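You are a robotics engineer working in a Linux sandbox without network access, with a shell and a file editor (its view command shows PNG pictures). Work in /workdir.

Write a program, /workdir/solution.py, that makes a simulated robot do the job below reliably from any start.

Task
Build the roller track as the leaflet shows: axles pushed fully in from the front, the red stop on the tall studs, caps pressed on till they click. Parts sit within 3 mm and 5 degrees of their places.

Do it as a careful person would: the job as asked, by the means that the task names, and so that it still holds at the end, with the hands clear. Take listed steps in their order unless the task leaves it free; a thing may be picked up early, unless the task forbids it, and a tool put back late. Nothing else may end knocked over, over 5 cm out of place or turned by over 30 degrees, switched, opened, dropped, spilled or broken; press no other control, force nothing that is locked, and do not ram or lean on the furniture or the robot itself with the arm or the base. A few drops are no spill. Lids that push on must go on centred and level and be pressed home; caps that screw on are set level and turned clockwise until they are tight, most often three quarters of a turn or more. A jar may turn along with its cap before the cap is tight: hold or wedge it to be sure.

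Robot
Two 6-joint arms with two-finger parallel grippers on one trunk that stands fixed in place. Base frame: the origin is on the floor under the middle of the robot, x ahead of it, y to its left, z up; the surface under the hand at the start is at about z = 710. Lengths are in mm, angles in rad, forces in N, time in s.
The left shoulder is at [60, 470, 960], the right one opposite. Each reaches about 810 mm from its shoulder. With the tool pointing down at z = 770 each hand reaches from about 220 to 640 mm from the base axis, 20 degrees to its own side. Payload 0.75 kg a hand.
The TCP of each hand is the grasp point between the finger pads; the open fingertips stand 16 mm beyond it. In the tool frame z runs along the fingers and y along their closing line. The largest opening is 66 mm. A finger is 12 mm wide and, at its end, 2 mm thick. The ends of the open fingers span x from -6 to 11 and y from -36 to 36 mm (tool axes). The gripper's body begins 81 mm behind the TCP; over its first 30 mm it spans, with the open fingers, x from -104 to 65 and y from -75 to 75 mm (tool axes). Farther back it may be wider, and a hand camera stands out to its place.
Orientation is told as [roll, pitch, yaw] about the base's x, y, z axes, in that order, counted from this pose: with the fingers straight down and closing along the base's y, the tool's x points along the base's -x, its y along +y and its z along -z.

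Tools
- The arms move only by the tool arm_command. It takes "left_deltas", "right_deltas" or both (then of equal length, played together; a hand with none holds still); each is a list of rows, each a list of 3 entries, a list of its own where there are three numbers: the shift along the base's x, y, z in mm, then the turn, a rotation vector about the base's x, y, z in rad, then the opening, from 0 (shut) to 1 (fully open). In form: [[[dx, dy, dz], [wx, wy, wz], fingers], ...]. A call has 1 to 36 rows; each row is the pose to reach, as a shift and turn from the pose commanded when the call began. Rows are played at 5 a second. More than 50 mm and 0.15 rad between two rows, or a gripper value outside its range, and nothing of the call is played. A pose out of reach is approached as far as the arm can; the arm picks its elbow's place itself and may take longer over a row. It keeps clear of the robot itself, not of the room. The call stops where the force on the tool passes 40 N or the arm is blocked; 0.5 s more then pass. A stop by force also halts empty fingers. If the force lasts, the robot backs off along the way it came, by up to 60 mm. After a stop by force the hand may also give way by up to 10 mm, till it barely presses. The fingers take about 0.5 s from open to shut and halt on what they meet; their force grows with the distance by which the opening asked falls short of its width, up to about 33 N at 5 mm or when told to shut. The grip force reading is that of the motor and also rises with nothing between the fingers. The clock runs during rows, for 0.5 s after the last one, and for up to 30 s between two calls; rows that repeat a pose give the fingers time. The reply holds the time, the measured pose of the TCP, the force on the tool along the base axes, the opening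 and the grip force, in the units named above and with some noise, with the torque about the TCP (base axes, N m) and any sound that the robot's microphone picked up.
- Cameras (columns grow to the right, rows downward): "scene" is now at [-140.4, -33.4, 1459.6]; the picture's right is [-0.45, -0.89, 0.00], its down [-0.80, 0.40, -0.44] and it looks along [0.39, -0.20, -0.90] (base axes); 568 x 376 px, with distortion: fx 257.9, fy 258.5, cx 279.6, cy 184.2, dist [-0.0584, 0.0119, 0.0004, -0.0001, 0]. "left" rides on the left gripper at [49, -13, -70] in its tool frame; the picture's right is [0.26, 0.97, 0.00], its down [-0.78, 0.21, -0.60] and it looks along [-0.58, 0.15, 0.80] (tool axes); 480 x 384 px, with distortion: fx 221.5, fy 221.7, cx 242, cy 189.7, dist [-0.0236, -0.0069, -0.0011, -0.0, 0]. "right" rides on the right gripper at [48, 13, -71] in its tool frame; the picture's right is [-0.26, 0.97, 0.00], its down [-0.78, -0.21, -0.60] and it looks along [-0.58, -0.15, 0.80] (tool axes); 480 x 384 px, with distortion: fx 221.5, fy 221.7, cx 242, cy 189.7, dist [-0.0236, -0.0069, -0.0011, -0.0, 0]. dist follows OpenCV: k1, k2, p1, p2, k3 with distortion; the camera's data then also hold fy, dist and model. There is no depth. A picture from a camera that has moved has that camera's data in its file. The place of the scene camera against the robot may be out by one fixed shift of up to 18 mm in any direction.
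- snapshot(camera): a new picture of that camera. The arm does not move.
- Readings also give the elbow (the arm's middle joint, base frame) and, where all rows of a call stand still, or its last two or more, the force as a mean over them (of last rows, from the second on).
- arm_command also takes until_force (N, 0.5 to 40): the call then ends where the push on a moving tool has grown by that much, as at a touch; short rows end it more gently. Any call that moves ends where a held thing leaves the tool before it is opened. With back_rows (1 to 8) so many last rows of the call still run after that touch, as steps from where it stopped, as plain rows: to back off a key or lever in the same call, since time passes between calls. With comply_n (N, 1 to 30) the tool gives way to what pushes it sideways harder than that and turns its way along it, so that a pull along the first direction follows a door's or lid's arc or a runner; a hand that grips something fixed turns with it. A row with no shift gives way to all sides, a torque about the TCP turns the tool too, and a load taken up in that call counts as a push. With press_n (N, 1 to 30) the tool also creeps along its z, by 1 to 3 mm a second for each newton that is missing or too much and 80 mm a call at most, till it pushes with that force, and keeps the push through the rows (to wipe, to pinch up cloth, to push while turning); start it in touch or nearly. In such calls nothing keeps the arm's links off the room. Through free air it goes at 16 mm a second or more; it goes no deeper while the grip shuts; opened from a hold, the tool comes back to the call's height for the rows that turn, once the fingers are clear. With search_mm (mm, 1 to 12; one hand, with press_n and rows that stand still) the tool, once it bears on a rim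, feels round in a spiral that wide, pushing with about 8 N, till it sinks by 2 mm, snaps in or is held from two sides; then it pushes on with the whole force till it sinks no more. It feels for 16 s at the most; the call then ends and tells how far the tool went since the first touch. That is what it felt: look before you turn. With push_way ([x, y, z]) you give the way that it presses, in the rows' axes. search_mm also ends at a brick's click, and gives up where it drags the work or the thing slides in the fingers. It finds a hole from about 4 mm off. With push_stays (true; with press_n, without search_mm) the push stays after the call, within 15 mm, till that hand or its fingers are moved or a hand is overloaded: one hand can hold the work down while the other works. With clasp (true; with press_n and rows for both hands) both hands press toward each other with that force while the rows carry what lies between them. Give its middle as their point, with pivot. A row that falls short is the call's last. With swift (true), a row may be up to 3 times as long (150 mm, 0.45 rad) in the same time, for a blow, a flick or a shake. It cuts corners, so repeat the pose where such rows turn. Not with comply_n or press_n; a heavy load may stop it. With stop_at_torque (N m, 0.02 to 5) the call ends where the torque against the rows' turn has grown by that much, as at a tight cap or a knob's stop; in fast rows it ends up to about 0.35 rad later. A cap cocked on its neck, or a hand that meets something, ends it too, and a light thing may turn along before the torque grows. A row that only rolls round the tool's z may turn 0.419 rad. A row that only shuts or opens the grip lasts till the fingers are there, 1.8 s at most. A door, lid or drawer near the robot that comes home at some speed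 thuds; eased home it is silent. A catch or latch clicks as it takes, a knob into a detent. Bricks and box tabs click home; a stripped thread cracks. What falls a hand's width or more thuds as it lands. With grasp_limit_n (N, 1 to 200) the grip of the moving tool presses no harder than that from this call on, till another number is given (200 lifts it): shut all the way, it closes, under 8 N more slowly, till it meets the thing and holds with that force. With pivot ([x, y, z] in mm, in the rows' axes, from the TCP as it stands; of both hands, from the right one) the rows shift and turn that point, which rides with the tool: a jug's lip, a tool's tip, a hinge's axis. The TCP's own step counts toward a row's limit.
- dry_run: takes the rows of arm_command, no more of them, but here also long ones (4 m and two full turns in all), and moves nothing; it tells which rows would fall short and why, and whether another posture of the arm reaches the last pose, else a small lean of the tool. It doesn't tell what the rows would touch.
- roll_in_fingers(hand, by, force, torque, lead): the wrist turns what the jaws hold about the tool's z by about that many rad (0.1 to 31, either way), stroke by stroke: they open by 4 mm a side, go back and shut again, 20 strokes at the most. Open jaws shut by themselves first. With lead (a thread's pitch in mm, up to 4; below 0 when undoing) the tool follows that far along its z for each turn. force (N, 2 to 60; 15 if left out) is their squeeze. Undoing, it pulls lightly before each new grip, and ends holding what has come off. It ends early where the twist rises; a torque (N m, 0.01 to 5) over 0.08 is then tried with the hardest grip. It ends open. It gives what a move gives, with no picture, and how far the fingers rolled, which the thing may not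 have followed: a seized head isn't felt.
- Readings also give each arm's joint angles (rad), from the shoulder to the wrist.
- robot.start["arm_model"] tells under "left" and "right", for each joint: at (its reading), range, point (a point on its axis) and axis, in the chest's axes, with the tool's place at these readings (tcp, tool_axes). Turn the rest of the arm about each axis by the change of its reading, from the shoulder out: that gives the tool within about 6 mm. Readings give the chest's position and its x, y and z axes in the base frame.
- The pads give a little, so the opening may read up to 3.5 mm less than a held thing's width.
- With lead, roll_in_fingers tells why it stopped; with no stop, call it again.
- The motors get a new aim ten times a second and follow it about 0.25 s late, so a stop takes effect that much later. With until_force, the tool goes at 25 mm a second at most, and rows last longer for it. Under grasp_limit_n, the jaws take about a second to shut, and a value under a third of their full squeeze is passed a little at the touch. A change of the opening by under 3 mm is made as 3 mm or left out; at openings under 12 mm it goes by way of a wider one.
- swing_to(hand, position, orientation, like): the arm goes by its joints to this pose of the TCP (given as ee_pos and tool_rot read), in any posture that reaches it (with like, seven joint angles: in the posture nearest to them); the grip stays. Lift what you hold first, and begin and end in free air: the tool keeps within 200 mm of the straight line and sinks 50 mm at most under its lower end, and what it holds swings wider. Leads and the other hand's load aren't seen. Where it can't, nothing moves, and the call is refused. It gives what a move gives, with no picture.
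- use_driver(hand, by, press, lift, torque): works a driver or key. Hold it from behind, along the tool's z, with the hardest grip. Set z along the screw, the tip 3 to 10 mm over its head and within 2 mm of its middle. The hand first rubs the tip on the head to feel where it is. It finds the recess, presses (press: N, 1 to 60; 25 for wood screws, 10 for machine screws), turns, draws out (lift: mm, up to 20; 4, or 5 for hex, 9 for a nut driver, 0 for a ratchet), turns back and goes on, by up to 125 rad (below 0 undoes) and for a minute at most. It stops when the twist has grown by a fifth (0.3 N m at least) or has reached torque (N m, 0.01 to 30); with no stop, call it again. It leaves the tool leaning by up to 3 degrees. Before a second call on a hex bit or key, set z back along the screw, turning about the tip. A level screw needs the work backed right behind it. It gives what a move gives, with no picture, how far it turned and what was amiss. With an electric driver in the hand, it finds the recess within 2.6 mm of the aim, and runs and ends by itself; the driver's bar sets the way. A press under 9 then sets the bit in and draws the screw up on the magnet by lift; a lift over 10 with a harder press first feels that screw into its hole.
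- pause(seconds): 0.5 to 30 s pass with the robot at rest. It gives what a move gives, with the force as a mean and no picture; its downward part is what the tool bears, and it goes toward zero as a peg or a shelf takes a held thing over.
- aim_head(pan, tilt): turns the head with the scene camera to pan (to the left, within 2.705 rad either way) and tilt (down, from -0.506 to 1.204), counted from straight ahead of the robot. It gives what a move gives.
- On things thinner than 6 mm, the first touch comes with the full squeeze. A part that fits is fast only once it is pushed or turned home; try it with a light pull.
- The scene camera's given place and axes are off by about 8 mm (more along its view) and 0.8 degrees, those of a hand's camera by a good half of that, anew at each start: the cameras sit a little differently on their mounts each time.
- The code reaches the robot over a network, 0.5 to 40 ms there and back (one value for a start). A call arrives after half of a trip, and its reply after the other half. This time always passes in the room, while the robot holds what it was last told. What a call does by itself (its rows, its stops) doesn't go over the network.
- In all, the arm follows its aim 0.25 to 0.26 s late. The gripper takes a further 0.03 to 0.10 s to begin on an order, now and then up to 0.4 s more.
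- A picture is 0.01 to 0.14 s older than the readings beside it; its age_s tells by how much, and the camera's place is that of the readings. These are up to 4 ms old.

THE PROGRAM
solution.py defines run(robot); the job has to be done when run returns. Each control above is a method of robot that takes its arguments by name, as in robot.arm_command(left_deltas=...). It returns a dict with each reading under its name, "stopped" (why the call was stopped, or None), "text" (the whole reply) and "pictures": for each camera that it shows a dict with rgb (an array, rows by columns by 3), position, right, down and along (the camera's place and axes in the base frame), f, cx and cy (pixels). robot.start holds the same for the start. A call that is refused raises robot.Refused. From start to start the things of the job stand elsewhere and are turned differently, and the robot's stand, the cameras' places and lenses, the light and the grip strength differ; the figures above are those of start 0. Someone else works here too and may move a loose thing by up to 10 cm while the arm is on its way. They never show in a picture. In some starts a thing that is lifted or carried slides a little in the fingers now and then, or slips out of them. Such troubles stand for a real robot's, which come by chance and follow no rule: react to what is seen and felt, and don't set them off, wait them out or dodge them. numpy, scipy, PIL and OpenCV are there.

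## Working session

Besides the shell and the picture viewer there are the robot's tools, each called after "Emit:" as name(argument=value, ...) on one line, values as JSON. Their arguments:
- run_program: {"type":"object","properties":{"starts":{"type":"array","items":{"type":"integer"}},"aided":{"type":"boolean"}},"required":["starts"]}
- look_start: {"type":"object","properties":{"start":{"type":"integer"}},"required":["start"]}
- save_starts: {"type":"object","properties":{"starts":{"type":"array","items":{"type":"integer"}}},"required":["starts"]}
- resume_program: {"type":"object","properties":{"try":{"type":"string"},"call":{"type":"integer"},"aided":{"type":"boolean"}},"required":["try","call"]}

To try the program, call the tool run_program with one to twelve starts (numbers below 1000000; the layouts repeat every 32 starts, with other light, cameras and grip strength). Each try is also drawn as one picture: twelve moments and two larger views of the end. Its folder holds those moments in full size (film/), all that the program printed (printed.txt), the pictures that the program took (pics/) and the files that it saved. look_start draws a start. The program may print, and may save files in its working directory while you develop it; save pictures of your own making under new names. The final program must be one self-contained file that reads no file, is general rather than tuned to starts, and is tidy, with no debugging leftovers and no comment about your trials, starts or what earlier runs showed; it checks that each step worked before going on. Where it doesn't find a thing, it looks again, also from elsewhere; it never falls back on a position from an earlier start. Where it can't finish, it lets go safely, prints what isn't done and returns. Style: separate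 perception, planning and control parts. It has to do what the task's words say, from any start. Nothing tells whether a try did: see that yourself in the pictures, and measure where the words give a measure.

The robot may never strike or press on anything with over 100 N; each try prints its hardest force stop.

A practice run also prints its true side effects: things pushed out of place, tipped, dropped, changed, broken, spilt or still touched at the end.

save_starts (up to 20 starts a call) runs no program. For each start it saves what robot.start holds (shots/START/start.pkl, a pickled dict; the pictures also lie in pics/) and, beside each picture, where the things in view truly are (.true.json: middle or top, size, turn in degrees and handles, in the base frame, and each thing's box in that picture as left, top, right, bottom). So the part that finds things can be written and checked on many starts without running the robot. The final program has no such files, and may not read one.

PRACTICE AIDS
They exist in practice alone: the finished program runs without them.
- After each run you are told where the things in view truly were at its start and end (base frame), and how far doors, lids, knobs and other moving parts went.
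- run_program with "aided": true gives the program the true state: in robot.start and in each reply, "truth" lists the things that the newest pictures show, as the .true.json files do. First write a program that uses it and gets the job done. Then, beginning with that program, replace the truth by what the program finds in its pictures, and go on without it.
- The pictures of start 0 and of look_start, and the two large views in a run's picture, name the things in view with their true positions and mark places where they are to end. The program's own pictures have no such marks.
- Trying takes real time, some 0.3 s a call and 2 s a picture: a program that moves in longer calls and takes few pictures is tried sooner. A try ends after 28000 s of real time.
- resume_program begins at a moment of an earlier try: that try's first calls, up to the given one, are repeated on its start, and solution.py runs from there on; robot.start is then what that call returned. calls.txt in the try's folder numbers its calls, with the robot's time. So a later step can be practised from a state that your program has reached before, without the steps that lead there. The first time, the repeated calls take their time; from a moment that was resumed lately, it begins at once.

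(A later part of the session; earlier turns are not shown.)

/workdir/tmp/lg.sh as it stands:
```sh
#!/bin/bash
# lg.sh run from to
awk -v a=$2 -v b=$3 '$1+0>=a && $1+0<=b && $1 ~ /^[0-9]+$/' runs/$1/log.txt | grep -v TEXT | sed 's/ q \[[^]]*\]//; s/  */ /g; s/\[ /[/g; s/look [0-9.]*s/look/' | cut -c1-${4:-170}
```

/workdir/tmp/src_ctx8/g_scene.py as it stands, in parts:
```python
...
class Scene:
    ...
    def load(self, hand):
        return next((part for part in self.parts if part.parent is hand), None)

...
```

```bash
cd /workdir; cat > tmp/slips.py <<'EOF'
import pickle,glob,numpy as np,re
np.set_printoptions(precision=0,suppress=True)
for f in sorted(glob.glob('runs/0[23]*/calls.pkl')):
    try: C,M=pickle.load(open(f,'rb'))
    except Exception: continue
    for i,(n,name,k,r) in enumerate(C):
        if r.get('stopped') and 'left the tool' in r['stopped']:
            side='right' if 'right hand' in r['stopped'] else 'left'
            j=max((j for j in range(i) if C[j][1]=='arm_command' and side+'_deltas' in C[j][2] and C[j][2][side+'_deltas'][-1][2]>0),default=-1)+1
            j=next((j for j in range(j,i) if side+'_deltas' in C[j][2]),j)
            g=C[j][3];p=np.array(r[side+'_ee_pos']);p0=np.array(g[side+'_ee_pos'])
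            print(f[5:-10],n,'w %.1f'%g[side+'_grip_width'],'force %.0f'%g[side+'_finger_force'],'dt %.1f'%(r['time']-g['time']),'moved',p-p0,'from',p0,[l for l in r['text'].split('\n') if 'heard' in l])
EOF
python3 tmp/slips.py; cat src/g_scene.py
```

```text
020_start1 790 w 14.5 force 31 dt 3.4 moved [-113.   -2.   33.] from [345. -50. 771.] []
020_start11 525 w 14.6 force 26 dt 3.6 moved [-107.    4.   36.] from [ 397. -168.  773.] []
020_start14 34 w 14.1 force 22 dt 4.3 moved [ 90.  13. 130.] from [ 319. -226.  754.] []
020_start14 70 w 14.4 force 22 dt 5.1 moved [188.   4. 125.] from [ 261. -203.  754.] []
020_start21 65 w 13.7 force 33 dt 32.4 moved [214.   3.  81.] from [ 353. -153.  752.] []
022_start14 214 w 13.7 force 22 dt 2.2 moved [ 1.  0. 27.] from [ 317. -224.  754.] []
024_start38 863 w 19.6 force 23 dt 2.9 moved [ 0. -2. 61.] from [ 571. -144.  740.] []
024_start78 410 w 14.6 force 23 dt 15.8 moved [-178.  125.  135.] from [ 395. -468.  740.] ['heard: thud']
030_start115 953 w 19.5 force 22 dt 8.1 moved [-25.   0.  89.] from [ 620. -157.  741.] []
030_start141 856 w 14.4 force 32 dt 16.7 moved [-122.   61.   29.] from [ 455. -148.  776.] []
030_start78 529 w 14.5 force 23 dt 10.8 moved [-5. -0. 42.] from [ 353. -307.  770.] []
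from f_hand import *

TABLE_HEIGHT = 710
SIDES = ("left", "right")


class Trouble(Exception):
    """A step that can't be done."""


class Part(Frame):
    """A part of the kit. Its parent is the hand that holds it; once it is firm, its pose in that hand is kept."""

    def __init__(self, kind, local, cov):
        super().__init__(local, cov, None, kind.solids)
        self.kind, self.built, self.firm, self.origin = kind, False, False, local

    @property
    def keys(self):
        return apply(self.world, self.kind.keys)

    def about_pads(self, cov):
        """The covariance of a held part's pose, given that of its point between the pads."""
        lever = np.eye(6)
        lever[:3, 3:] = np.cross(self.local[:3, 3] - (FINGER_X, 0, 10), np.eye(3))
        return lever @ cov @ lever.T

    def sliding(self, mm):
        """How a held part may have moved between the pads."""
        return self.about_pads(spread((mm, 0.1, mm), (0.15, 1.4 * mm, 0.15)))

    def attach(self, hand, picked):
        """Notes that the hand has shut on the part, which has centred it and turned it flat to the pads."""
        t, self.origin = inv(hand.world) @ picked, self.world
        across = t[:3, :3] @ self.kind.closing
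        square = rot(np.cross(across, Y * np.sign(across[1]))) @ t[:3, :3]
        grip = min(apply(t, self.kind.grips), key=norm)
        self.local, self.parent = pose(grip * (1, 0, 1) + square @ t[:3, :3].T @ (t[:3, 3] - grip), square), hand
        self.cov = self.about_pads(spread((1, 0.5, 1), (1, 2, 1)))

    def detach(self):
        self.local, self.parent, self.cov, self.firm = self.world, None, spread(1.5, 1.5), False

    def overlaps(self, other):
        """Whether so much of this part would be inside the other that they can't both be there."""
        core = apply(inv(other.world) @ self.world, np.vstack([solid.shell(-3) for solid in self.kind.filled]))
        return np.mean(np.min([solid.clearance(core) for solid in other.kind.filled], axis=0) < 0) > 0.1


def level_poses(places, yaws):
    """A level pose for each of the places at each of the yaws."""
    poses = np.tile(np.eye(4), (len(places), len(yaws), 1, 1))
    poses[:, :, :3, :3], poses[:, :, :3, 3] = turns(2, np.array(yaws)), np.array(places)[:, None]
    return poses.reshape(-1, 4, 4)


def part_marks(kind):
    """The colours of a part inside its outline, and not just outside it."""
    return Marks(*((solid.shell(outward), solid.colour, weight / len(kind.filled))
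                   for solid in kind.filled for outward, weight in ((-2.5, 1), (5, -0.5))))


def finger_marks(hand):
    """The colour of the fingers inside their outline, as the hand's own camera sees it, and not outside it."""
    groups = []
    for finger in hand.fingers:
        wedge = finger.solids[0]
        seen, crease = wedge.outline(apply(inv(finger.world), hand.camera.world[:3, 3]))
        seen = seen[~crease & (wedge.points[seen, 2] > -15)]
        groups += [(apply(finger.world, wedge.points[seen] - 1.5 * sign * wedge.outward[seen]), "finger", sign)
                   for sign in (1, -1)]
    return Marks(*groups)


def kit_marks(placed):
    """The colours of the board, of the base plate and of the parts placed as (kind, pose)."""
    plate = np.array([(x, y, PLATE_TOP) for x in (-54, -40, 0, 54) for y in np.linspace(-152, 152, 12)])
    groups = [(plate, "plate", 0.25)]
    groups += [(apply(t, kind.solids[0].shell(-3)[::2]), kind.solids[0].colour, kind.length / 2000)
               for kind, t in placed]
    board = np.array([(x, y, 0) for x in np.linspace(-195, 110, 9) for y in np.linspace(-340, 340, 19)])
    taken = cKDTree(np.vstack([points[:, :2] for points, _, _ in groups]))
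    return Marks(*groups, (board[taken.query(board[:, :2])[0] > 22], "board", 0.4))


class Scene:
    """What is known of the kit, its parts and the hands, kept up to date by pictures."""

    def __init__(self, robot):
        self.robot, self.parts = robot, []
        self.kit, self.room = (Frame(np.eye(4), solids=solids) for solids in (kit_solids(), room_solids()))
        self.hands = [Hand(side, robot.start) for side in SIDES]
        self.fit, self.pictures, self.last_seen = None, [], {}
        self.random, self.setbacks = np.random.default_rng(0), 0

    @property
    def bodies(self):
        return [self.kit, self.room] + self.parts + [body for hand in self.hands for body in hand.bodies]

    def whim(self):
        """A cost drawn by chance, so that a step that has failed is planned differently."""
        return self.random.uniform(0, 3 * min(self.setbacks, 3))

    def loose(self, kind):
        return [part for part in self.parts if part.kind is kind and not part.built]

    def built(self, kind):
        return [part for part in self.parts if part.kind is kind and part.built]

    def shoot(self, hand):
        return Picture(self.robot.snapshot(camera=hand.side)["pictures"][hand.side], hand.camera, hand.gain)

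    def mount_camera(self, hand, pictures):
        """Finds how the hand's camera sits from the outline of its open fingers."""
        marks, eye = finger_marks(hand), hand.camera.world[:3, 3]
        maps = [ColourMap(picture, [], marks.colours, 2) for picture in pictures]
        turn, along, fits = np.kron(np.eye(2), hand.local[:3, :3]), np.r_[hand.camera.local[:3, 2], 0, 0, 0], []
        across = hand.camera.cov - 0.95 * hand.camera.cov[0, 0] * np.outer(along, along)
        for depth in np.outer(np.linspace(-12, 12, 7), along):
            step, _ = best_step(lambda steps: marks.score(maps, moved(marks.points, -(steps + depth) @ turn.T, eye)), across)
            fits.append(Fit(pictures, hand.fingers, hand.fingers, [hand.camera], (8, 5, 3, 2, 2), {hand.camera: step + depth}))
            fits[-1].undo()
        best = max(fits, key=lambda fit: fit.support(hand.fingers)[1])
        self.fit = best  # dev
        if best.support(hand.fingers)[1] < 0.65:
            return False
        hand.camera.nudge(best.total)
        return True

    def overview(self):
        """Seeks the kit in a picture from the head; if it is there, notes where it and its big parts are."""
        data = self.robot.snapshot(camera="scene")["pictures"]["scene"]
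        eye = Frame(camera_pose(data), spread((20, 20, 15), (0.8, 0.8, 2)))
        picture, marks = Picture(data, eye), kit_marks([(ROLLER, runner) for runner in RUNNERS])
        places = [(x, y, TABLE_HEIGHT - TABLE_TOP) for x in range(300, 700, 16) for y in range(-500, 500, 16)]
        kit, _ = marks.best_pose([ColourMap(picture, [], marks.colours, 1.5, 1.8)],
                                 level_poses(places, np.arange(-42, 43, 6) * DEG), spread(10, (0.5, 0.5, 3)))
        eye.local, self.parts = inv(kit) @ eye.local, []
        picture.balance([self.kit])
        self.fit = Fit([picture], [self.kit, self.room], [self.kit], [eye], (5, 3, 2))
        if self.fit.support([self.kit])[1] < 0.4:
            return False
        kit = camera_pose(data) @ inv(eye.local)
        kit = pose(np.r_[kit[:2, 3], TABLE_HEIGHT - TABLE_TOP], rot(rotvec(kit[:3, :3]) * Z))
        for hand in self.hands:
            hand.base = inv(kit)
            hand.set(hand.q, hand.opening)
        self.take_stock((ROLLER, RAIL, STOP), [picture])
        return len(self.parts) >= 4

    def missing(self, kind):
        return sum(part.kind is kind for part in self.parts) < kind.count

    def seek(self, kind, pictures):
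        """The best match by colour for a part that lies where no known body does; None if there is none."""
        marks, middle = part_marks(kind), apply(kind.rest, kind.solids[0].centre)
        maps, places = [ColourMap(picture, self.bodies, marks.colours) for picture in pictures], [np.zeros((0, 3))]
        for colour_map, level in product(maps, (0, TABLE_TOP)):
            pixels = np.argwhere(colour_map.maps[..., marks.colours[0]] > 0.2)[:, ::-1]
            eye, rays = colour_map.picture.eye, colour_map.picture.rays(pixels)
            rays = rays[rays[:, 2] < -0.1]
            beneath = eye + rays * (level + middle[2] - eye[2]) / rays[:, 2:] - middle[2] * Z
            on_board = ((beneath > BOARD.low) & (beneath < BOARD.high))[:, :2].all(1)
            places.append(beneath[on_board == (level == 0)])
        places = np.vstack(places)
        places = places[(np.abs(places[:, :2] - (-60, 0)) < (200, 450)).all(1)]
        if not len(places):
            return None
        places = places[np.unique(places[:, :2] // (kind.width / 3 + 1), axis=0, return_index=True)[1]]
        yaws = np.arange(-np.pi / 2, np.pi * (1.5 if kind is AXLE else 0.5), kind.width / kind.length)
        poses = level_poses(places[::len(places) // 400 + 1], yaws) @ shifted(kind.rest, -middle * (1, 1, 0))
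        cov = spread((4, 4, 0.2), (0.2, 0.2, 3))
        if (last := self.last_seen.get(kind.name)) is not None:
            poses = np.vstack([poses, [shifted(last, -drop * Z) for drop in range(0, int(max(last[2, 3], 1)), 3)]])
            cov = spread(3, 3)
        t, score = marks.best_pose(maps, poses, cov)
        print("seek", kind.name, t[:3, 3], round(score, 2))  # dev
        return Part(kind, t, cov) if score > 0.3 else None

    def confirm(self, new, pictures):
        """Fits parts that were added on a guess, and takes back those whose outlines the pictures don't show."""
        if new:
            fit = Fit(pictures, self.bodies, new, new, (4, 3, 2))
            fit.accept()
            for part in new:
                part.cov = part.cov + spread((2, 2, 0.2), (0.2, 0.2, 1))
                expected, share = fit.support([part])
                print(part.kind.name, part.world[:3, 3], expected, round(share, 2))  # dev
                twin = any(part.overlaps(other) for other in self.parts[:self.parts.index(part)] if other.kind is part.kind)
                if twin or expected < (30 if part.kind is AXLE else 8) or share < 0.45:
                    self.parts.remove(part)

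    def take_stock(self, kinds, pictures):
        """Adds the parts of these kinds that are missing so far, where colours and outlines show them."""
        known = len(self.parts)
        for kind in kinds:
            while self.missing(kind) and (part := self.seek(kind, pictures)):
                self.parts.append(part)
        self.confirm(self.parts[known:], pictures)

    def vacant(self, kind, poses):
        """Those of the poses at which a part of this kind would be clear of the loose parts and of its like."""
        others = [apply(part.world, part.kind.skin) for part in self.parts
                  if part.parent is None and (not part.built or part.kind is kind)]
        taken = cKDTree(np.vstack(others + [1e4 * Z]))
        return [t for t in poses if taken.query(apply(t, kind.skin))[0].min() > 8]

    def check_saddles(self, pictures):
        """Adds the axles that lie in their saddles."""
        new = [Part(AXLE, t, spread((2, 1, 0.5), 0.5)) for t in self.vacant(AXLE, SADDLES)]
        self.parts += new
        self.confirm(new, pictures)

    def register(self, hand, picture, needed):
        """Finds a hand's pose, however roughly it is known, from its picture; tells if that shows enough outlines."""
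        standing, derivative = self.standing, hand.freedom()[1]
        marks = kit_marks([(part.kind, part.world) for part in standing[1:]])
        screens = [body for body in self.bodies if body not in standing + [self.room]]
        maps, cov = [ColourMap(picture, screens, marks.colours, 3, 1.8)], derivative @ hand.cov @ derivative.T

        def fit_from(step, windows):
            hand.nudge(step)
            picture.balance(self.bodies)
            hand.nudge(-step)
            return Fit([picture], self.bodies, standing, [hand] + standing[1:], windows, {hand: step})

        best = None
        for caution in (0.01, 1, 0.003, 0.03, 0):
            def score(steps):
                doubt = (steps.T * np.linalg.solve(cov, steps.T)).sum(0)
                return marks.score(maps, moved(marks.points, -steps, hand.local[:3, 3])) - caution * doubt

            step = hand.cov @ derivative.T @ np.linalg.solve(cov, best_step(score, cov, 1000, 7)[0])
            fit = fit_from(step, (12, 9, 6, 4, 3, 2))
            fit.undo()
            print("  register", caution, "%d/%.2f" % fit.support(standing), derivative @ fit.total[fit.slices[0]])  # dev
            if fit.support(standing)[1] > needed:
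                needed, best = fit.support(standing)[1], fit.total[fit.slices[0]]
                if needed > 0.85:
                    break
        if best is not None:
            self.fit = fit_from(best, (6, 4, 3, 2))
            self.fit.accept()
            hand.gain = picture.gain
        return best is not None

    @property
    def standing(self):
        return [self.kit] + [part for part in self.parts if part.parent is None]

    @property
    def traced(self):
        return [self.kit] + self.parts + [finger for hand in self.hands for finger in hand.fingers]

    def look(self, hands, windows=(5, 3, 2), sliding=0.5):
        """Takes a picture from each of these hands and fits all that they show; held parts may have slid so far."""
        self.pictures = [self.shoot(hand) for hand in hands]
        parts = [part for part in self.parts if not part.firm]
        for part in parts:
            part.cov = part.cov + (spread(0.05, 0.03) if part.parent is None else part.sliding(sliding))
        for hand in self.hands:
            hand.cov[hand.WANDER, hand.WANDER] += spread(0.2, 0.05)
        self.jolt(0.05)
        fit = Fit(self.pictures, self.bodies, self.traced, self.hands + parts, windows)
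        supports = [fit.support(self.standing, picture) for picture in self.pictures]
        if any(expected > 120 and share < 0.5 for expected, share in supports):
            fit.undo()
            for hand, picture, (expected, share) in zip(hands, self.pictures, supports):
                if expected > 120 and share < 0.5:
                    self.reorient(hand, picture, max(share + 0.15, 0.55))
            fit = Fit(self.pictures, self.bodies, self.traced, self.hands + parts, windows)
        self.fit = fit
        self.fit.accept([part for part in parts if self.fit.support([part])[1] < 0.3])

    def reorient(self, hand, picture, needed):
        """Finds a hand anew whose picture doesn't suit the model, as after the board has been pushed."""
        known, hand.cov = hand.cov, hand.cov + 0.3 * hand.prior
        if self.register(hand, picture, needed):
            self.jolt(5)
        else:
            hand.cov = known

    def jolt(self, mm):
        """Allows for the board having slid on the table by about so much."""
        for hand in self.hands:
            hand.cov[hand.STAND, hand.STAND] += spread((mm, mm, 0), (0, 0, mm / 5))

    def seen(self, part):
        """Whether the last look showed the part's outline where it is thought to be."""
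        expected, share = self.fit.support([part])
        return expected >= 8 and share >= 0.4

    def missed(self, part):
        """Whether the last look should have shown the part's outline, and didn't."""
        return self.fit.support([part])[0] >= 8 and not self.seen(part)

    def relocate(self, part, cov):
        """Seeks a part in the last look's pictures, within cov of where it was thought to be; tells if it was found."""
        marks, (expected, share) = part_marks(part.kind), self.fit.support([part])
        others = [body for body in self.bodies if body is not part]
        maps = [ColourMap(picture, others, marks.colours, 1.5) for picture in self.pictures]
        turn = np.kron(np.eye(2), part.parent.world[:3, :3] if part.parent else np.eye(3))
        points, known = apply(part.world, marks.points), part.cov
        step, score = best_step(lambda steps: marks.score(maps, moved(points, steps @ turn.T, part.world[:3, 3])), cov)
        part.cov = cov
        fit = Fit(self.pictures, self.bodies, [part], [part], (8, 5, 3, 2), {part: step})
        count, better = fit.support([part])
        print("relocate", part.kind.name, expected, round(share, 2), "->", count, round(better, 2), "score", round(score, 2), fit.total[:3], fit.total[3:] / DEG)  # dev
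        if better >= max(0.45, share + 0.1) and count * better >= 15:
            fit.accept()
            return True
        fit.undo()
        part.cov = known
        return False

    def audit(self):
        """Seeks anew, or forgets, the loose parts that the last look should have shown clearly, and didn't."""
        for part in self.standing[1:]:
            expected, share = self.fit.support([part])
            if not part.built and expected >= 30 and share < (0.15 if part.kind is AXLE else 0.35):
                if not self.relocate(part, spread((10, 10, 1), (1, 1, 10))):
                    self.lose(part)

    def load(self, hand):
        return next((part for part in self.parts if part.parent is hand), None)

    def lose(self, part):
        """Forgets a part that isn't where it was thought to be."""
        self.parts.remove(part)
        self.last_seen[part.kind.name] = part.world

    def read(self, reply):
        """Takes in the robot's readings. Fingers that have shut all the way have lost what they held."""
        for hand in self.hands:
            hand.read(reply)
        for part in [part for part in self.parts if part.parent and part.parent.opening < 2]:
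            self.lose(part)
            raise Trouble(f"the {part.kind.name} slipped out of the fingers")

    def doubt(self, part, hands):
        """By how many mm pictures from these hands would leave the keys of a part in doubt."""
        estimates = self.hands + [part]
        information = block_diag(*(np.linalg.inv(hand.cov + 0.3 * hand.prior) for hand in self.hands),
                                 np.linalg.inv(spread(2, 2)))
        for hand in hands:
            edges = Edges(Picture(hand.lens, hand.camera), self.bodies, self.traced)
            jacobian = edges.linearised(estimates)
            information += jacobian.T @ (jacobian * edges.weights()[:, None])
        keys = part.keys
        jacobian = slopes(keys.repeat(3, 0), np.tile(np.eye(3), (len(keys), 1)), [part], np.zeros(keys.size, int),
                          self.kit, estimates)
        return np.sqrt(np.trace(jacobian @ np.linalg.solve(information, jacobian.T)) / len(keys))
```

```bash
cd /workdir; for s in 35 96 141 85 78 73; do echo "== $s"; grep -a "BLOCKED\|=== step 1[0-5]\|TROUBLE" runs/030_start$s/log.txt | awk '/=== step/{printf "\n%s s%s:",$1,$5} /BLOCKED/{printf " %s@%s",$5,$1} /TROUBLE/{printf " T"}'; echo; done; tmp/lg.sh 030_start96 395 440 150 | grep -v "register"
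```

```text
== 35
 T
488 s10: 104@522 104@531 T 104@561 104@570 T 104@600
649 s11: 104@682 104@697 T 104@726 104@735 T 104@765
821 s12:
896 s13: 104@930 104@942 T 104@973 104@985 T 104@1014 104@1023 T 104@1051 104@1063 T 104@1090
1140 s14:
1216 s15: 104@1248 104@1257 T 104@1286 8@1322 8@1328 8@1334 T T 6.2@1632
== 96
 28.3@261
386 s10: 104@421 104@430 T 104@459 104@468 T
541 s11:
618 s12:
694 s13: 8@748 8@754
782 s14:
858 s15: 104@889 104@898 T 8@947 8@953 6.2@1215
== 141
 28.3@214 28.3@223
472 s10:
550 s11:
629 s12:
704 s13:
780 s14: T T 104@918 104@927 T 104@964 104@982 T 89@1024 89@1039 89@1054 89@1069 T 89@1110 89@1128 8@1152 8@1161 8@1167 8@1176 T T T
== 85
 T T
460 s10: 104@498 104@507 T 104@536 104@545 T
615 s11:
691 s12: 8@744
772 s13:
846 s14:
925 s15: T T
== 78
 28.3@142
350 s10: T T T T T 104@431 104@443 T T T
== 73
 28.3@253
443 s10:
515 s11:
590 s12:
665 s13: 104@698
750 s14:
822 s15:
 396 464.0 move r 3 miss [0.9 0.8 0.1 0. -0.2 0. ] F [4.4, -1.0, -3.7] w 14.3
 397 464.0 look kit 461/0.74 r [-0.5 -0.2 -0.8 -0.2 0.1 -0.1] axle [-1.4 -1.8 0.6 -0.1 0.4 1.3] 57/0.81
 397 464.0 approach 0.6
 398 469.5 move r 23 miss [-0.7 -1.3 0.4 -0.2 -0.1 -0. ] F [-2.5, -3.8, 1.8] w 14.3
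 400 479.3 move l 38 miss [0.3 -0.1 -0.8 0.3 0.2 0. ] F [-4.9, 5.4, 2.8] w 66.0
 402 479.3 look kit 849/0.68 l [0.4 -0.1 -0.2 0.1 0.2 0. ] r [-1.5 -1.2 0.2 -0. 0. 0.6] axle [0.1 -0.8 -0.8 -0.3 -0.6 0.9] 95/0.69
 402 479.3 examined 36/0.67 [70.5 167.2 46.6] [-120.2 -5.1 8.7]
 403 485.5 move l 23 miss [-0.8 -0.8 0.3 -0. -0. -0.4] F [-4.9, 7.1, -3.5] w 66.0
 405 485.5 look kit 963/0.78 l [-0.7 -0.1 0. 0.1 0.2 -0. ] r [-0.5 0.1 -0.4 -0. 0.1 -0.1] axle [-0. 0.4 0.1 -0.5 0. -0.4] 95/0.74
 405 485.5 examined 33/0.76 [-1. 215.5 312.2] [-120.2 -4.3 8.8]
 405 485.5 approach 0.7
 406 489.7 move r 15 miss [-0.2 -0.1 -0.3 -0.2 0. -0.3] F [-2.3, -1.4, 2.1] w 14.3
 407 494.2 move l 15 miss [-0.5 -0.4 0.1 -0.3 0.1 -0. ] F [0.9, -2.8, 0.7] w 66.0
 409 494.2 look kit 1062/0.73 l [-0.4 -0. -0.4 0.1 -0. 0.1] r [-0.6 0. 0.1 -0.1 0.3 0.1]
 410 495.3 move r 1 miss [-0.9 -0.5 0.1 0.1 -0.1 -0.2] F [-2.6, -1.2, 1.4] w 14.3
 412 495.3 look kit 1080/0.71 l [-0.8 -0.1 -0.5 0. 0.1 -0.1] r [-0.1 -0.1 -0.1 -0.1 0.1 0.1]
 412 495.3 keys [-1. -0.7 0.1 -1. -0.6 0. ]
 413 496.2 move r 1 miss [0.1 0.7 -0.4 -0.1 0.2 0.2] F [-3.0, -2.7, 1.4] w 14.3
 415 496.2 look kit 1105/0.77 l [-0.1 -0.3 0.3 -0.1 -0.1 -0. ] r [-0.3 0.1 -0.3 0. 0. 0.1]
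 415 496.2 keys [-0.1 1.2 -1. -0.1 1. -0.9]
 416 497.2 move r 1 miss [0.1 0.1 -1.1 -0.1 0.2 -0. ] F [1.5, 2.4, -4.1] w 14.3
 418 497.2 look kit 1079/0.79 l [0.8 0.3 0.8 -0. -0.1 0.2] r [0.5 -0.1 0.4 -0.1 0.1 -0. ]
 418 497.2 keys [0.5 -0.1 -1.2 0.5 -0. -0.9]
 419 505.2 move r 36 miss [-5.1 -0.5 -1.5 -0.2 0.6 0.3] F [-8.7, -1.5, 1.7] w 14.3
 421 505.2 look kit 1083/0.81 l [-0.9 -0.6 0. -0.1 -0.1 0. ] r [0.3 0.4 -0.6 -0.1 -0. 0. ]
 421 505.2 keys [-4.8 0.4 -3.2 -4.8 0.1 -2.6]
 421 505.2 BLOCKED axle 104 0 [8.7 1.4 -1.7]
 422 506.4 move r 2 miss [1. -0.3 0.4 -0. 0.1 0.3] F [3.4, 2.6, -3.8] w 14.3
 424 506.4 look kit 1060/0.72 l [-0.4 0.1 -0.2 0. 0. 0. ] r [-0.3 -0.5 -0.1 -0.1 0.2 0. ]
 424 506.4 keys [0.6 -0.1 -0.1 0.6 -0.5 0.2]
 425 507.4 move r 1 miss [-0.4 -1. 0.4 0.1 -0.1 -0.2] F [-2.6, -2.7, 1.4] w 14.3
 427 507.4 look kit 1040/0.75 l [0. -0. -0.3 0. 0. 0. ] r [-0. 0.6 -0.2 0. 0. 0.1]
 427 507.4 keys [-0.5 -0.6 0.4 -0.5 -0.5 0.3]
 428 515.4 move r 36 miss [-4.5 -0.1 -1.7 -0.3 0.5 0.1] F [-9.5, -1.2, 1.8] w 14.3
 430 515.4 look kit 1096/0.79 l [-0.2 0.1 -0.7 0. 0.1 -0. ] r [-0. -0.2 0.2 -0.1 0.1 -0.1]
 430 515.4 keys [-4.7 -0.6 -2.5 -4.7 -0.5 -1.9]
 430 515.4 BLOCKED axle 104 1 [9.5 1.1 -1.8]
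 432 515.4 look kit 1084/0.79 l [0.1 -0. -0.1 -0. -0. -0. ] r [0. 0.2 0. -0. 0. -0. ]
 432 515.4 keys [-102.1 -0.3 -2.2 -102.1 -0.3 -1.6]
 433 516.9 move r 2 miss [-0.5 -0.3 -0.4 -0.2 0.3 0. ] F [3.0, 2.1, -3.5] w 14.3
 435 516.9 look kit 1069/0.73 l [-0.1 0.1 -0.2 0. 0. -0. ] r [0.3 0.4 -0. 0.1 0. 0.2]
 435 516.9 keys [-0.1 0.6 -0.8 -0.1 0.3 -0.6]
 436 517.9 move r 1 miss [0.1 -0.6 0.3 0.1 -0.1 0. ] F [3.1, 2.3, -4.1] w 14.3
 438 517.9 look kit 1035/0.69 l [0.1 -0.2 0.9 -0.1 -0.1 -0. ] r [-0.5 -0.3 -0.1 -0.1 -0. 0.1]
 438 517.9 keys [-0.4 -0.9 0.6 -0.4 -1. 0.4]
 438 517.9 TROUBLE 0 the axle would not go in
 438 517.9 approach 1.6
 439 523.7 move l 24 miss [-0.5 -0.4 -0.2 0.2 -0. -0.1] F [4.4, -2.6, 0.2] w 66.0
 440 527.2 move r 14 miss [-0.4 -1.2 -0.6 -0.2 0.1 0.1] F [-3.3, -5.1, 0.4] w 14.3
```

```bash
cd /workdir; cat tmp/crop_tip.py; cat src/d_vision.py
```

```text
import sys;sys.path.insert(0,'/workdir/dev')
from offline import *
def crop(s,e,point,text,R=22,size=330,over=True):
    pic=e.picture;c=pic.project(point[None])[0];d=norm(pic.eye-point);r=int(np.clip(221*R/d,14,110));k=size/(2*r)
    if over: im=viz.draw(e,k,rot=False)
    else:
        im=np.clip(pic.rgb,0,255)[:,:,::-1];im=(255*(im/255.)**0.6).astype('u1');im=cv2.resize(im,None,fx=k,fy=k,interpolation=cv2.INTER_CUBIC)
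    x,y=((c+.5)*k).astype(int);im=np.pad(im,((size,size),(size,size),(0,0)))
    x,y=np.clip(x,0,im.shape[1]-2*size),np.clip(y,0,im.shape[0]-2*size)
    im=im[y+size//2:y+size//2+size,x+size//2:x+size//2+size][::-1,::-1].copy()
    cv2.putText(im,text+' d%d'%d,(3,14),0,0.45,(0,255,255),1);return im
if __name__=='__main__':
    ims=[]
    for a in sys.argv[1:]:
        run,n=a.split(':');run=run.replace('s','_start');s=replay(run,at(run,int(n)));p=next(p for p in s.parts if p.parent)
        for e in s.fit.edges: ims+=[crop(s,e,p.keys[0],a,over=o) for o in (0,1)]
    viz.montage(ims,4,'tmp/m.png')
from c_model import *

BOARD_RGB = np.array([160.0, 150.0, 125.0])
# Each colour as mean and spread of (log red/green, log blue/green, log brightness), with the board as BOARD_RGB.
COLOURS = {
    "board": ((0.07, -0.17, 4.35), (0.055, 0.065, 0.55)),
    "plate": ((-0.09, 0.09, 4.15), (0.05, 0.06, 0.4)),
    "black": ((-0.02, 0.0, 3.2), (0.1, 0.12, 0.45)),
    "finger": ((0.08, -0.1, 3.3), (0.18, 0.2, 0.35)),
    "hole": ((0.0, 0.1, 2.9), (0.6, 0.6, 0.5)),
    "steel": ((0.0, 0.02, 4.65), (0.13, 0.15, 0.5)),
    "blue": ((-0.33, 0.36, 4.2), (0.16, 0.15, 0.5)),
    "orange": ((0.57, -1.0, 4.6), (0.11, 0.3, 0.4)),
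    "red": ((1.15, -0.15, 4.15), (0.22, 0.13, 0.4)),
    "yellow": ((0.15, -1.35, 4.5), (0.06, 0.25, 0.45)),
    "wood": ((0.3, -0.35, 4.1), (0.13, 0.15, 0.5)),
}
NAMES = list(COLOURS) + ["other"]
OTHER, STEEL = NAMES.index("other"), NAMES.index("steel")
MEANS, SPREADS = (np.array([c[k] for c in COLOURS.values()] + [(9, 9, 9)], np.float32) for k in (0, 1))


def likeness(rgb, colour, tolerance=1.0, shade=False):
    """From 0 to 1, how well pixels suit a colour, given by its index. In the shade a colour is darker and duller."""
    logs, light = np.log(np.maximum(rgb, 0) + 8), np.log(rgb.mean(-1, keepdims=True) + 8)
    means, spreads = MEANS[colour], SPREADS[colour]
    vivid, grain, dark = (np.clip((light - 2.1) / 1.5, 0, 1), 2.9 * np.exp(-light), 2.2) if shade else (1, 0, 1)
    hue = (logs[..., ::2] - logs[..., 1:2] - vivid * means[..., :2]) ** 2 / (spreads[..., :2] ** 2 + grain ** 2)
    light = (light[..., 0] - means[..., 2]) / spreads[..., 2]
    return 1 / (1 + ((hue.sum(-1) + np.maximum(light, -light / dark) ** 2) / (3 * tolerance) ** 2) ** 3)


def camera_pose(data):
    axes = np.array([data["right"], data["down"], data["along"]]).T
    return pose(data["position"], Rotation.from_matrix(axes).as_matrix())


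class Picture:
    """One picture with its lens, taken from a frame with x to the right, y down and z along the view."""

    def __init__(self, data, frame, gain=(1, 1, 1)):
        self.frame, self.gain = frame, np.array(gain, np.float32)
        self.focal = np.array([data["f"], data.get("fy", data["f"])])
        self.centre = np.array([data["cx"], data["cy"]])
        self.dist = np.array(data.get("dist", np.zeros(5)), float)
        self.raw = np.asarray(data["rgb"], np.float32)
        self.rgb = self.raw * self.gain
        self.size = np.array(self.raw.shape[1::-1])

    @property
    def eye(self):
        return self.frame.world[:3, 3]

    def _bent(self, xy):
        k1, k2, p1, p2, k3 = self.dist
        x, y = xy[:, 0], xy[:, 1]
        r2 = np.minimum(x * x + y * y, 3.0)
        radial = 1 + r2 * (k1 + r2 * (k2 + r2 * k3))
        return np.c_[x * radial + 2 * p1 * x * y + p2 * (r2 + 2 * x * x),
                     y * radial + 2 * p2 * x * y + p1 * (r2 + 2 * y * y)]

    def project(self, points):
        """Pixels of points; those behind the camera land far outside."""
        local = apply(inv(self.frame.world), points)
        pixels = self._bent(local[:, :2] / np.maximum(local[:, 2:], 1e-3)) * self.focal + self.centre
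        return np.where(local[:, 2:] > 5, np.clip(pixels, -1e4, 1e4), -1e4)

    def rays(self, pixels):
        """Unit rays through pixels."""
        bent = (np.asarray(pixels, float) - self.centre) / self.focal
        xy = bent.copy()
        for _ in range(5):
            xy += bent - self._bent(xy)
        rays = np.c_[xy, np.ones(len(xy))] @ self.frame.world[:3, :3].T
        return rays / np.linalg.norm(rays, axis=1, keepdims=True)

    def inside(self, pixels, margin=3):
        return ((pixels >= margin) & (pixels <= self.size - 1 - margin)).all(-1)

    def sample(self, pixels):
        maps = (np.atleast_2d(pixels[..., k]).astype(np.float32) for k in (0, 1))
        values = cv2.remap(self.rgb, *maps, cv2.INTER_LINEAR, None, cv2.BORDER_REPLICATE)
        return values if pixels.ndim > 2 else values[0]

    def cast(self, pixels, bodies):
        """For each pixel: distance, body index and colour index of what the model shows there."""
        rays, eye = self.rays(pixels), self.eye
        depth, owner, colour = np.full(len(rays), np.inf), np.full(len(rays), -1), np.full(len(rays), OTHER)
        for k, body in enumerate(bodies):
            to_body = inv(body.world)
            local_eye, local_rays = apply(to_body, eye), rays @ to_body[:3, :3].T
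            for solid in body.solids:
                at, distance = solid.hit(local_eye, local_rays)
                if len(at):
                    at, distance = at[distance < depth[at]], distance[distance < depth[at]]
                    depth[at], owner[at], colour[at] = distance, k, NAMES.index(solid.colour)
        return depth, owner, colour

    def grid(self, step):
        return np.mgrid[step // 2:self.size[1]:step, step // 2:self.size[0]:step].reshape(2, -1).T[:, ::-1] * 1.0

    def balance(self, bodies):
        """Scales the colours so that the lit board looks like BOARD_RGB."""
        pixels = self.grid(8)
        seen = self.sample(pixels)[self.cast(pixels, bodies)[2] == NAMES.index("board")]
        ratio = np.log((seen[:, 0] + 8) / (seen[:, 2] + 8))
        seen = seen[(np.abs(ratio - 0.25) < 0.3) & (seen.min(1) > 35)]
        if len(seen) > 30:
            brightness = seen.mean(1)
            change = BOARD_RGB / (np.median(seen / brightness[:, None], axis=0) * np.percentile(brightness, 75))
            self.gain = (self.gain * change).astype(np.float32)
            self.rgb = self.raw * self.gain


class Marks:
    """Points that should show a colour or, with a weight below zero, should not."""

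    def __init__(self, *groups):
        """Each group is (points, name of the colour, weight of the whole group)."""
        self.points = np.vstack([points for points, _, _ in groups])
        self.colours = np.concatenate([[NAMES.index(name)] * len(points) for points, name, _ in groups])
        self.weights = np.concatenate([[weight / len(points)] * len(points) for points, _, weight in groups])

    def score(self, maps, clouds):
        return sum(colour_map.votes(clouds, self.colours) @ self.weights for colour_map in maps)

    def best_pose(self, maps, poses, cov):
        """Of the poses, the one that suits the maps best, bettered by a step within cov; and its score."""
        scores = [self.score(maps, self.points @ t[:, :3, :3].transpose(0, 2, 1) + t[:, None, :3, 3])
                  for t in np.array_split(poses, len(poses) * len(self.points) // 200000 + 1)]
        t = poses[np.concatenate(scores).argmax()]
        step, best = best_step(lambda steps: self.score(maps, moved(apply(t, self.points), steps, t[:3, 3])), cov)
        return nudged(t, step), best


class ColourMap:
    """Tells how well a picture suits coloured points, leaving out what the given bodies hide or explain."""

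    STEP = 4

    def __init__(self, picture, bodies, colours, blur=0.7, tolerance=1.0):
        self.picture = picture
        shape = (picture.size[::-1] + self.STEP // 2 - 1) // self.STEP
        depth, _, shown = (v.reshape(shape) for v in picture.cast(picture.grid(self.STEP), bodies))
        self.depth = cv2.erode(np.minimum(depth, 1e4), np.ones((2, 2)))
        shown = cv2.resize(shown.astype(np.uint8), tuple(picture.size), interpolation=cv2.INTER_NEAREST)
        self.maps = np.zeros(picture.rgb.shape[:2] + (len(NAMES),), np.float32)
        smooth = cv2.GaussianBlur(picture.rgb, (0, 0), 0.6)
        board, plate = (likeness(smooth, NAMES.index(name)) for name in ("board", "plate"))
        for colour in np.unique(colours):
            rival = {"board": 0, "blue": plate / 2}.get(NAMES[colour], board)
            suits = likeness(smooth, colour, tolerance) * (1 - rival)
            explained = cv2.dilate((shown == colour).astype(np.uint8), np.ones((3, 3))) > 0
            self.maps[..., colour] = cv2.GaussianBlur(np.where(explained, 0, 2 * suits - 1), (0, 0), blur)

    def votes(self, points, colours):
        """For points (..., 3): from -1 (another colour) over 0 (not seen) to 1 (their colour)."""
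        flat = points.reshape(-1, 3)
        pixels = self.picture.project(flat)
        column, row = np.clip(pixels.round(), 0, self.picture.size - 1).astype(int).T
        depth = self.depth[np.minimum(row // self.STEP, len(self.depth) - 1),
                           np.minimum(column // self.STEP, self.depth.shape[1] - 1)]
        seen = self.picture.inside(pixels, 0) & (np.linalg.norm(flat - self.picture.eye, axis=1) < depth + 12)
        colours = np.broadcast_to(colours, points.shape[:-1]).ravel()
        return (self.maps[row, column, colours] * seen).reshape(points.shape[:-1])


def moved(points, steps, origin):
    """The points after each of many steps, which turn about the origin."""
    turned_points = Rotation.from_rotvec(steps[:, 3:]).as_matrix() @ (points - origin).T
    return turned_points.transpose(0, 2, 1) + origin + steps[:, None, :3]


def best_step(score, cov, count=400, rounds=5):
    """The step with the highest score, sought at random in a cloud that starts as cov and shrinks."""
    random, mean = np.random.default_rng(0), np.zeros(len(cov))
    for k in range(rounds):
        steps = np.vstack([mean, random.multivariate_normal(mean, cov, count, method="eigh")])
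        scores = score(steps)
        elite = steps[np.argsort(-scores)[:count // 16]]
        mean, cov = elite[:count // 50].mean(0), np.cov(elite.T) + 0.1 * cov
    return elite[0], scores.max()


def slopes(points, ways, bodies, owners, reference, estimates):
    """How far each point, fixed in its body, moves along its way against the reference per step of the estimates."""
    lineages, columns = [body.lineage for body in bodies], []
    for frame, derivative in (estimate.freedom() for estimate in estimates):
        sign = np.array([frame in line for line in lineages], float)[owners] - (frame in reference.lineage)
        at, column = np.flatnonzero(sign), np.zeros((len(points), derivative.shape[1]))
        if len(at):
            axes = frame.parent.world[:3, :3] if frame.parent else np.eye(3)
            lever = np.cross(points[at] - frame.world[:3, 3], ways[at])
            column[at] = np.c_[ways[at] @ axes, lever @ axes] * sign[at, None] @ derivative
        columns.append(column)
    return np.hstack(columns)


class Edges:
    """Points on the outlines that the model shows in one picture, to be matched to the colour edges near them."""

    def __init__(self, picture, bodies, traced):
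        self.picture, self.bodies = picture, bodies
        rows = self._outlines(traced)
        pixels = picture.project(rows[:, 3:6])
        cells = (pixels // 3) @ [1, 1000] + 1e6 * (rows[:, 12] * 16 + rows[:, 13])
        keep = np.unique(cells, return_index=True)[1]
        keep = keep[picture.inside(pixels[keep], 4)]
        rows, pixels = rows[keep], pixels[keep]
        along = picture.project(rows[:, 3:6] + 0.2 * rows[:, 6:9]) - pixels
        normal = along[:, ::-1] * [1, -1] / np.maximum(np.linalg.norm(along, axis=1, keepdims=True), 1e-9)
        out = picture.project(rows[:, 3:6] + 0.2 * rows[:, 9:12]) - pixels
        normal *= np.where((normal * out).sum(1, keepdims=True) < 0, -1, 1)
        probes = np.vstack([pixels + step * normal for step in (-0.3, -1.8, 0.3, 1.8)])
        depth, owner, colour = (v.reshape(4, -1) for v in picture.cast(probes, bodies))
        distance, crease = np.linalg.norm(rows[:, 3:6] - picture.eye, axis=1), rows[:, 14] > 0
        good = (owner[0] == rows[:, 12]) & (colour[0] == rows[:, 13]) & (colour[1] == colour[0])
        good &= (colour[2] == colour[3]) & (depth[0] > distance - 8) & (depth[2] > distance - 8)
        shaded = np.isin(colour[0], [NAMES.index("blue"), NAMES.index("red")])
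        good &= np.where(crease, (colour[2] == colour[0]) & shaded, colour[2] != colour[0])
        good &= (colour[0] != STEEL) | (colour[2] == NAMES.index("board"))
        self.local, self.owner, self.crease = rows[good, :3], owner[0, good], crease[good]
        self.pixels, self.normal, self.found = pixels[good], normal[good], pixels[good]
        self.inner, self.outer = colour[0, good], colour[2, good]
        self.upward = rows[good, 11] / np.linalg.norm(rows[good, 9:12], axis=1)
        self.scale = picture.focal[0] / (picture.frame.world[:3, 2] @ (rows[good, 3:6] - picture.eye).T)
        self.quality, self.residual = np.ones(good.sum()), np.zeros(good.sum())

    def _outlines(self, traced):
        """One row for each point: place in its body, place, tangent, outward way, body, colour, is a crease."""
        rows = [np.zeros((0, 15))]
        for body in traced:
            t = body.world
            local_eye = apply(inv(t), self.picture.eye)
            for solid in (solid for solid in body.solids if solid.traced):
                seen, crease = solid.outline(local_eye)
                points = solid.points[seen]
                tags = np.tile([self.bodies.index(body), NAMES.index(solid.colour)], (len(seen), 1))
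                rows.append(np.c_[points, apply(t, points), solid.tangents[seen] @ t[:3, :3].T,
                                  solid.outward[seen] @ t[:3, :3].T, tags, crease])
        return np.vstack(rows)

    def _profile(self, at, steps):
        """The colours so many pixels outside these outline points."""
        line = self.pixels[at, None] + steps[..., None] * self.normal[at, None]
        side = (self.normal[at, ::-1] * [0.8, -0.8])[:, None]
        return sum(self.picture.sample(line + k * side) for k in (-1, 0, 1)) / 3

    def _steps_in_colour(self, at, window):
        """At each half pixel across the outlines: how steep the colour is, and how like the expected edge."""
        profile = self._profile(at, np.arange(-2 * window - 5, 2 * window + 6) / 2)
        inner, outer = profile[:, 1:-9], profile[:, 9:-1]
        own, other = self.inner[at, None], self.outer[at, None]
        beyond = likeness(outer, np.where(other == OTHER, own, other), shade=True)
        suits = likeness(inner, own, shade=True) * np.where(other == OTHER, 1 - beyond, beyond)
        slope = (profile[:, 6:-2] + profile[:, 5:-3] - profile[:, 3:-5] - profile[:, 2:-6]) / 3
        grey = slope.mean(-1, keepdims=True)
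        slope = np.sqrt(grey[..., 0] ** 2 + 7 * ((slope - grey) ** 2).mean(-1))
        return slope, suits * np.clip((slope[:, 1:-1] - 2.5) / 8, 0, 1)

    def _bands_of_steel(self, at, window):
        """The same for a shaft, whose gleams hide its edges: it is a band that is bluer than the board beside it.

        Its underside mirrors the board, so the band lies a little above its middle.
        """
        steps, radius = np.arange(-2 * window - 1, 2 * window + 2) / 2, SHAFT_RADIUS * self.scale[at, None]
        across = [share * radius for share in (-0.6, -0.2, 0.2, 0.6)] + [radius + 1.2, -radius - 1.2]
        middle = radius * (0.25 * self.upward[at, None] - 1)
        logs = np.log([self._profile(at, middle + offset + steps) + 8 for offset in across])
        band, flanks = np.split(logs[..., 2] - logs[..., 0], [4])
        contrast = (band.mean(0) - flanks.max(0))[:, 1:-1]
        return np.maximum(band.mean(0) - flanks.mean(0), 0), np.clip((contrast - 0.03) / 0.1, 0, 1)

    def match(self, window):
        """Seeks, up to so many pixels across each outline, the edge with the right colours on its two sides."""
        steps, self.found = np.arange(-2 * window, 2 * window + 1) / 2, self.pixels.copy()
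        for at, signal in ((self.inner != STEEL, self._steps_in_colour), (self.inner == STEEL, self._bands_of_steel)):
            if at.any():
                height, strength = signal(at, window)
                before, here, after = height[:, :-2], height[:, 1:-1], height[:, 2:]
                strength = strength * ((here >= before) & (here > after))
                inside = self.picture.inside(self.pixels[at, None] + steps[:, None] * self.normal[at, None], 2)
                score = strength * here ** 0.3 * np.exp(-0.5 * (steps / window) ** 2) * inside
                best = np.arange(len(score)), score.argmax(1)
                peak = (after - before)[best] / np.maximum((2 * here - before - after)[best], 1e-6)
                self.found[at] += (steps[best[1]] + np.clip(peak, -1, 1) / 4)[:, None] * self.normal[at]
                self.quality[at] = np.where(strength[best] > 0.2, strength[best], 0)
        return self

    def weights(self):
        """What each point is worth; the points of one colour of one body share a part of their errors."""
        group = self.owner * 16 + self.inner
        count = np.bincount(group, self.quality)[group]
        vague = np.isin(self.inner, [NAMES.index(name) for name in ("board", "plate", "steel")])
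        return self.quality / (0.12 + 0.003 * count) / np.where(vague, 5, 1)

    def linearised(self, estimates):
        """Updates the residuals, in pixels, and gives their derivatives by the steps of each estimate."""
        points = np.zeros((len(self.owner), 3))
        for k in np.unique(self.owner):
            points[self.owner == k] = apply(self.bodies[k].world, self.local[self.owner == k])
        self.residual = ((self.picture.project(points) - self.found) * self.normal).sum(1)
        camera = self.picture.frame.world
        local = apply(inv(camera), points)
        slope = self.normal * self.picture.focal / local[:, 2:]
        slope = np.c_[slope, -(slope * local[:, :2]).sum(1) / local[:, 2]] @ camera[:3, :3].T
        return slopes(points, slope, self.bodies, self.owner, self.picture.frame, estimates)


class Fit:
    """Moves the estimates until the outlines of the traced bodies lie on the edges of the pictures."""

    def __init__(self, pictures, bodies, traced, estimates, windows, first_steps=None):
        self.estimates = estimates
        ends = np.cumsum([len(estimate.cov) for estimate in estimates])
        self.slices = [slice(end - len(estimate.cov), end) for estimate, end in zip(estimates, ends)]
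        self.prior = block_diag(*(np.linalg.inv(estimate.cov) for estimate in estimates))
        self.total = np.zeros(ends[-1])
        self._move(np.concatenate([(first_steps or {}).get(e, np.zeros(len(e.cov))) for e in estimates]))
        for window in windows:
            self.edges = [Edges(picture, bodies, traced) for picture in pictures]
            self.edges = [edges.match(window) for edges in self.edges if len(edges.owner)]
            for scale in (window / 2, window / 3, window / 4):
                self._step(scale)

    def _move(self, step):
        self.total += step
        for estimate, at in zip(self.estimates, self.slices):
            estimate.nudge(step[at])

    def _step(self, scale):
        self.information, pull = self.prior.copy(), -self.prior @ self.total
        for edges in self.edges:
            jacobian = edges.linearised(self.estimates)
            weight = edges.weights() / (1 + (edges.residual / scale) ** 2) / max(1, scale)
            self.information += jacobian.T @ (jacobian * weight[:, None])
            pull -= jacobian.T @ (weight * edges.residual)
        self._move(np.linalg.solve(self.information, pull))

    def accept(self, rejected=()):
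        """Keeps the new estimates, but for the rejected ones."""
        cov = np.linalg.inv(self.information)
        for estimate, at in zip(self.estimates, self.slices):
            if estimate in rejected:
                estimate.nudge(-self.total[at])
            else:
                estimate.cov = (cov[at, at] + cov[at, at].T) / 2

    def undo(self):
        for estimate, at in zip(self.estimates, self.slices):
            estimate.nudge(-self.total[at])

    def support(self, bodies, picture=None):
        """How many outline points of these bodies were expected, and the share of them that was found."""
        expected = found = 0
        for edges in (edges for edges in self.edges if picture in (None, edges.picture)):
            mine = np.array([body in bodies for body in edges.bodies])[edges.owner] & ~edges.crease
            expected += mine.sum()
            found += (mine & (edges.quality > 0) & (np.abs(edges.residual) < 1.2)).sum()
        return int(expected), found / max(expected, 1)
```

```bash
cd /workdir; PYTHONPATH=$PYTHONPATH:tmp python3 tmp/crop_tip.py 030s96:418 030s96:421 030s96:430 030s96:498 2>&1 | tail -3; tmp/lg.sh 030_start96 441 505 150 | grep -a "keys\|examined\|move r 36\|BLOCK"
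```

```text
 443 535.0 examined 61/0.87 [-1.2 232.4 62.7] [-120.3 -5.5 8.2]
 446 540.4 examined 11/0.09 [-1.1 216.7 310.3] [-120.3 -4.9 8.1]
 453 550.4 keys [-0.1 0.1 0. -0.1 0.2 -0.1]
 456 551.4 keys [0.8 -0.3 0.3 0.8 -0. 0.3]
 457 559.6 move r 36 miss [-5.1 -1.1 -2. -0.3 0.7 0.6] F [-9.6, -1.7, 2.5] w 14.3
 459 559.6 keys [-4.7 0.1 -3. -4.7 -0.3 -2.2]
 459 559.6 BLOCKED axle 104 0 [9.6 1.6 -2.5]
 462 560.8 keys [0.4 0.3 -0.8 0.4 0.1 -0.6]
 465 561.8 keys [-0.5 -0. 0.6 -0.5 -0.1 0.3]
 466 569.8 move r 36 miss [-4.4 -0.8 -1.9 -0.1 0.7 0.6] F [-10.1, -0.9, 1.6] w 14.3
 468 569.8 keys [-4.6 0.6 -3.7 -4.6 -0. -2.7]
 468 569.8 BLOCKED axle 104 1 [10.1 0.8 -1.6]
 470 569.8 keys [-102. 1. -3.6 -102. 0.4 -2.6]
 473 571.4 keys [0.1 0.5 -0.5 0.1 0.2 -0.6]
 476 572.6 keys [-0.5 0.2 -0.6 -0.5 -0.3 -0.8]
 481 589.9 examined 70/0.81 [1.2 179.7 42.3] [-119.4 -2.3 -0.2]
 484 595.8 examined 66/0.95 [-66.1 155.9 245.5] [-119.6 -1. 0.7]
 491 604.2 keys [-0.6 -0.1 -1. -0.6 -0.1 -0.9]
 494 605.1 keys [0.1 -0.3 -0.3 0.1 0.1 -0.2]
 495 613.1 move r 36 miss [-1.3 -0.3 -0.4 -0.2 0.1 -0.2] F [-2.9, -0.9, 1.5] w 14.3
 497 613.1 keys [-0.7 -0.9 -0.5 -0.7 -0.6 -0.5]
 497 613.1 keys [-98.2 -0.6 0. -98.2 -0.2 0. ]
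 500 614.1 keys [-0.9 -0.3 -0.4 -0.9 -0.1 -0.4]
 500 614.1 keys [-92.9 -0.3 -0.4 -92.9 -0.1 -0.4]
 501 622.1 move r 36 miss [-0. 0.5 -0.5 0.1 -0.1 0. ] F [-3.6, -1.6, 1.1] w 14.3
 503 622.1 keys [0.1 0.4 -0.1 0.1 0.3 -0.3]
 503 622.1 keys [-82.4 0.4 -0.1 -82.4 0.3 -0.3]
```

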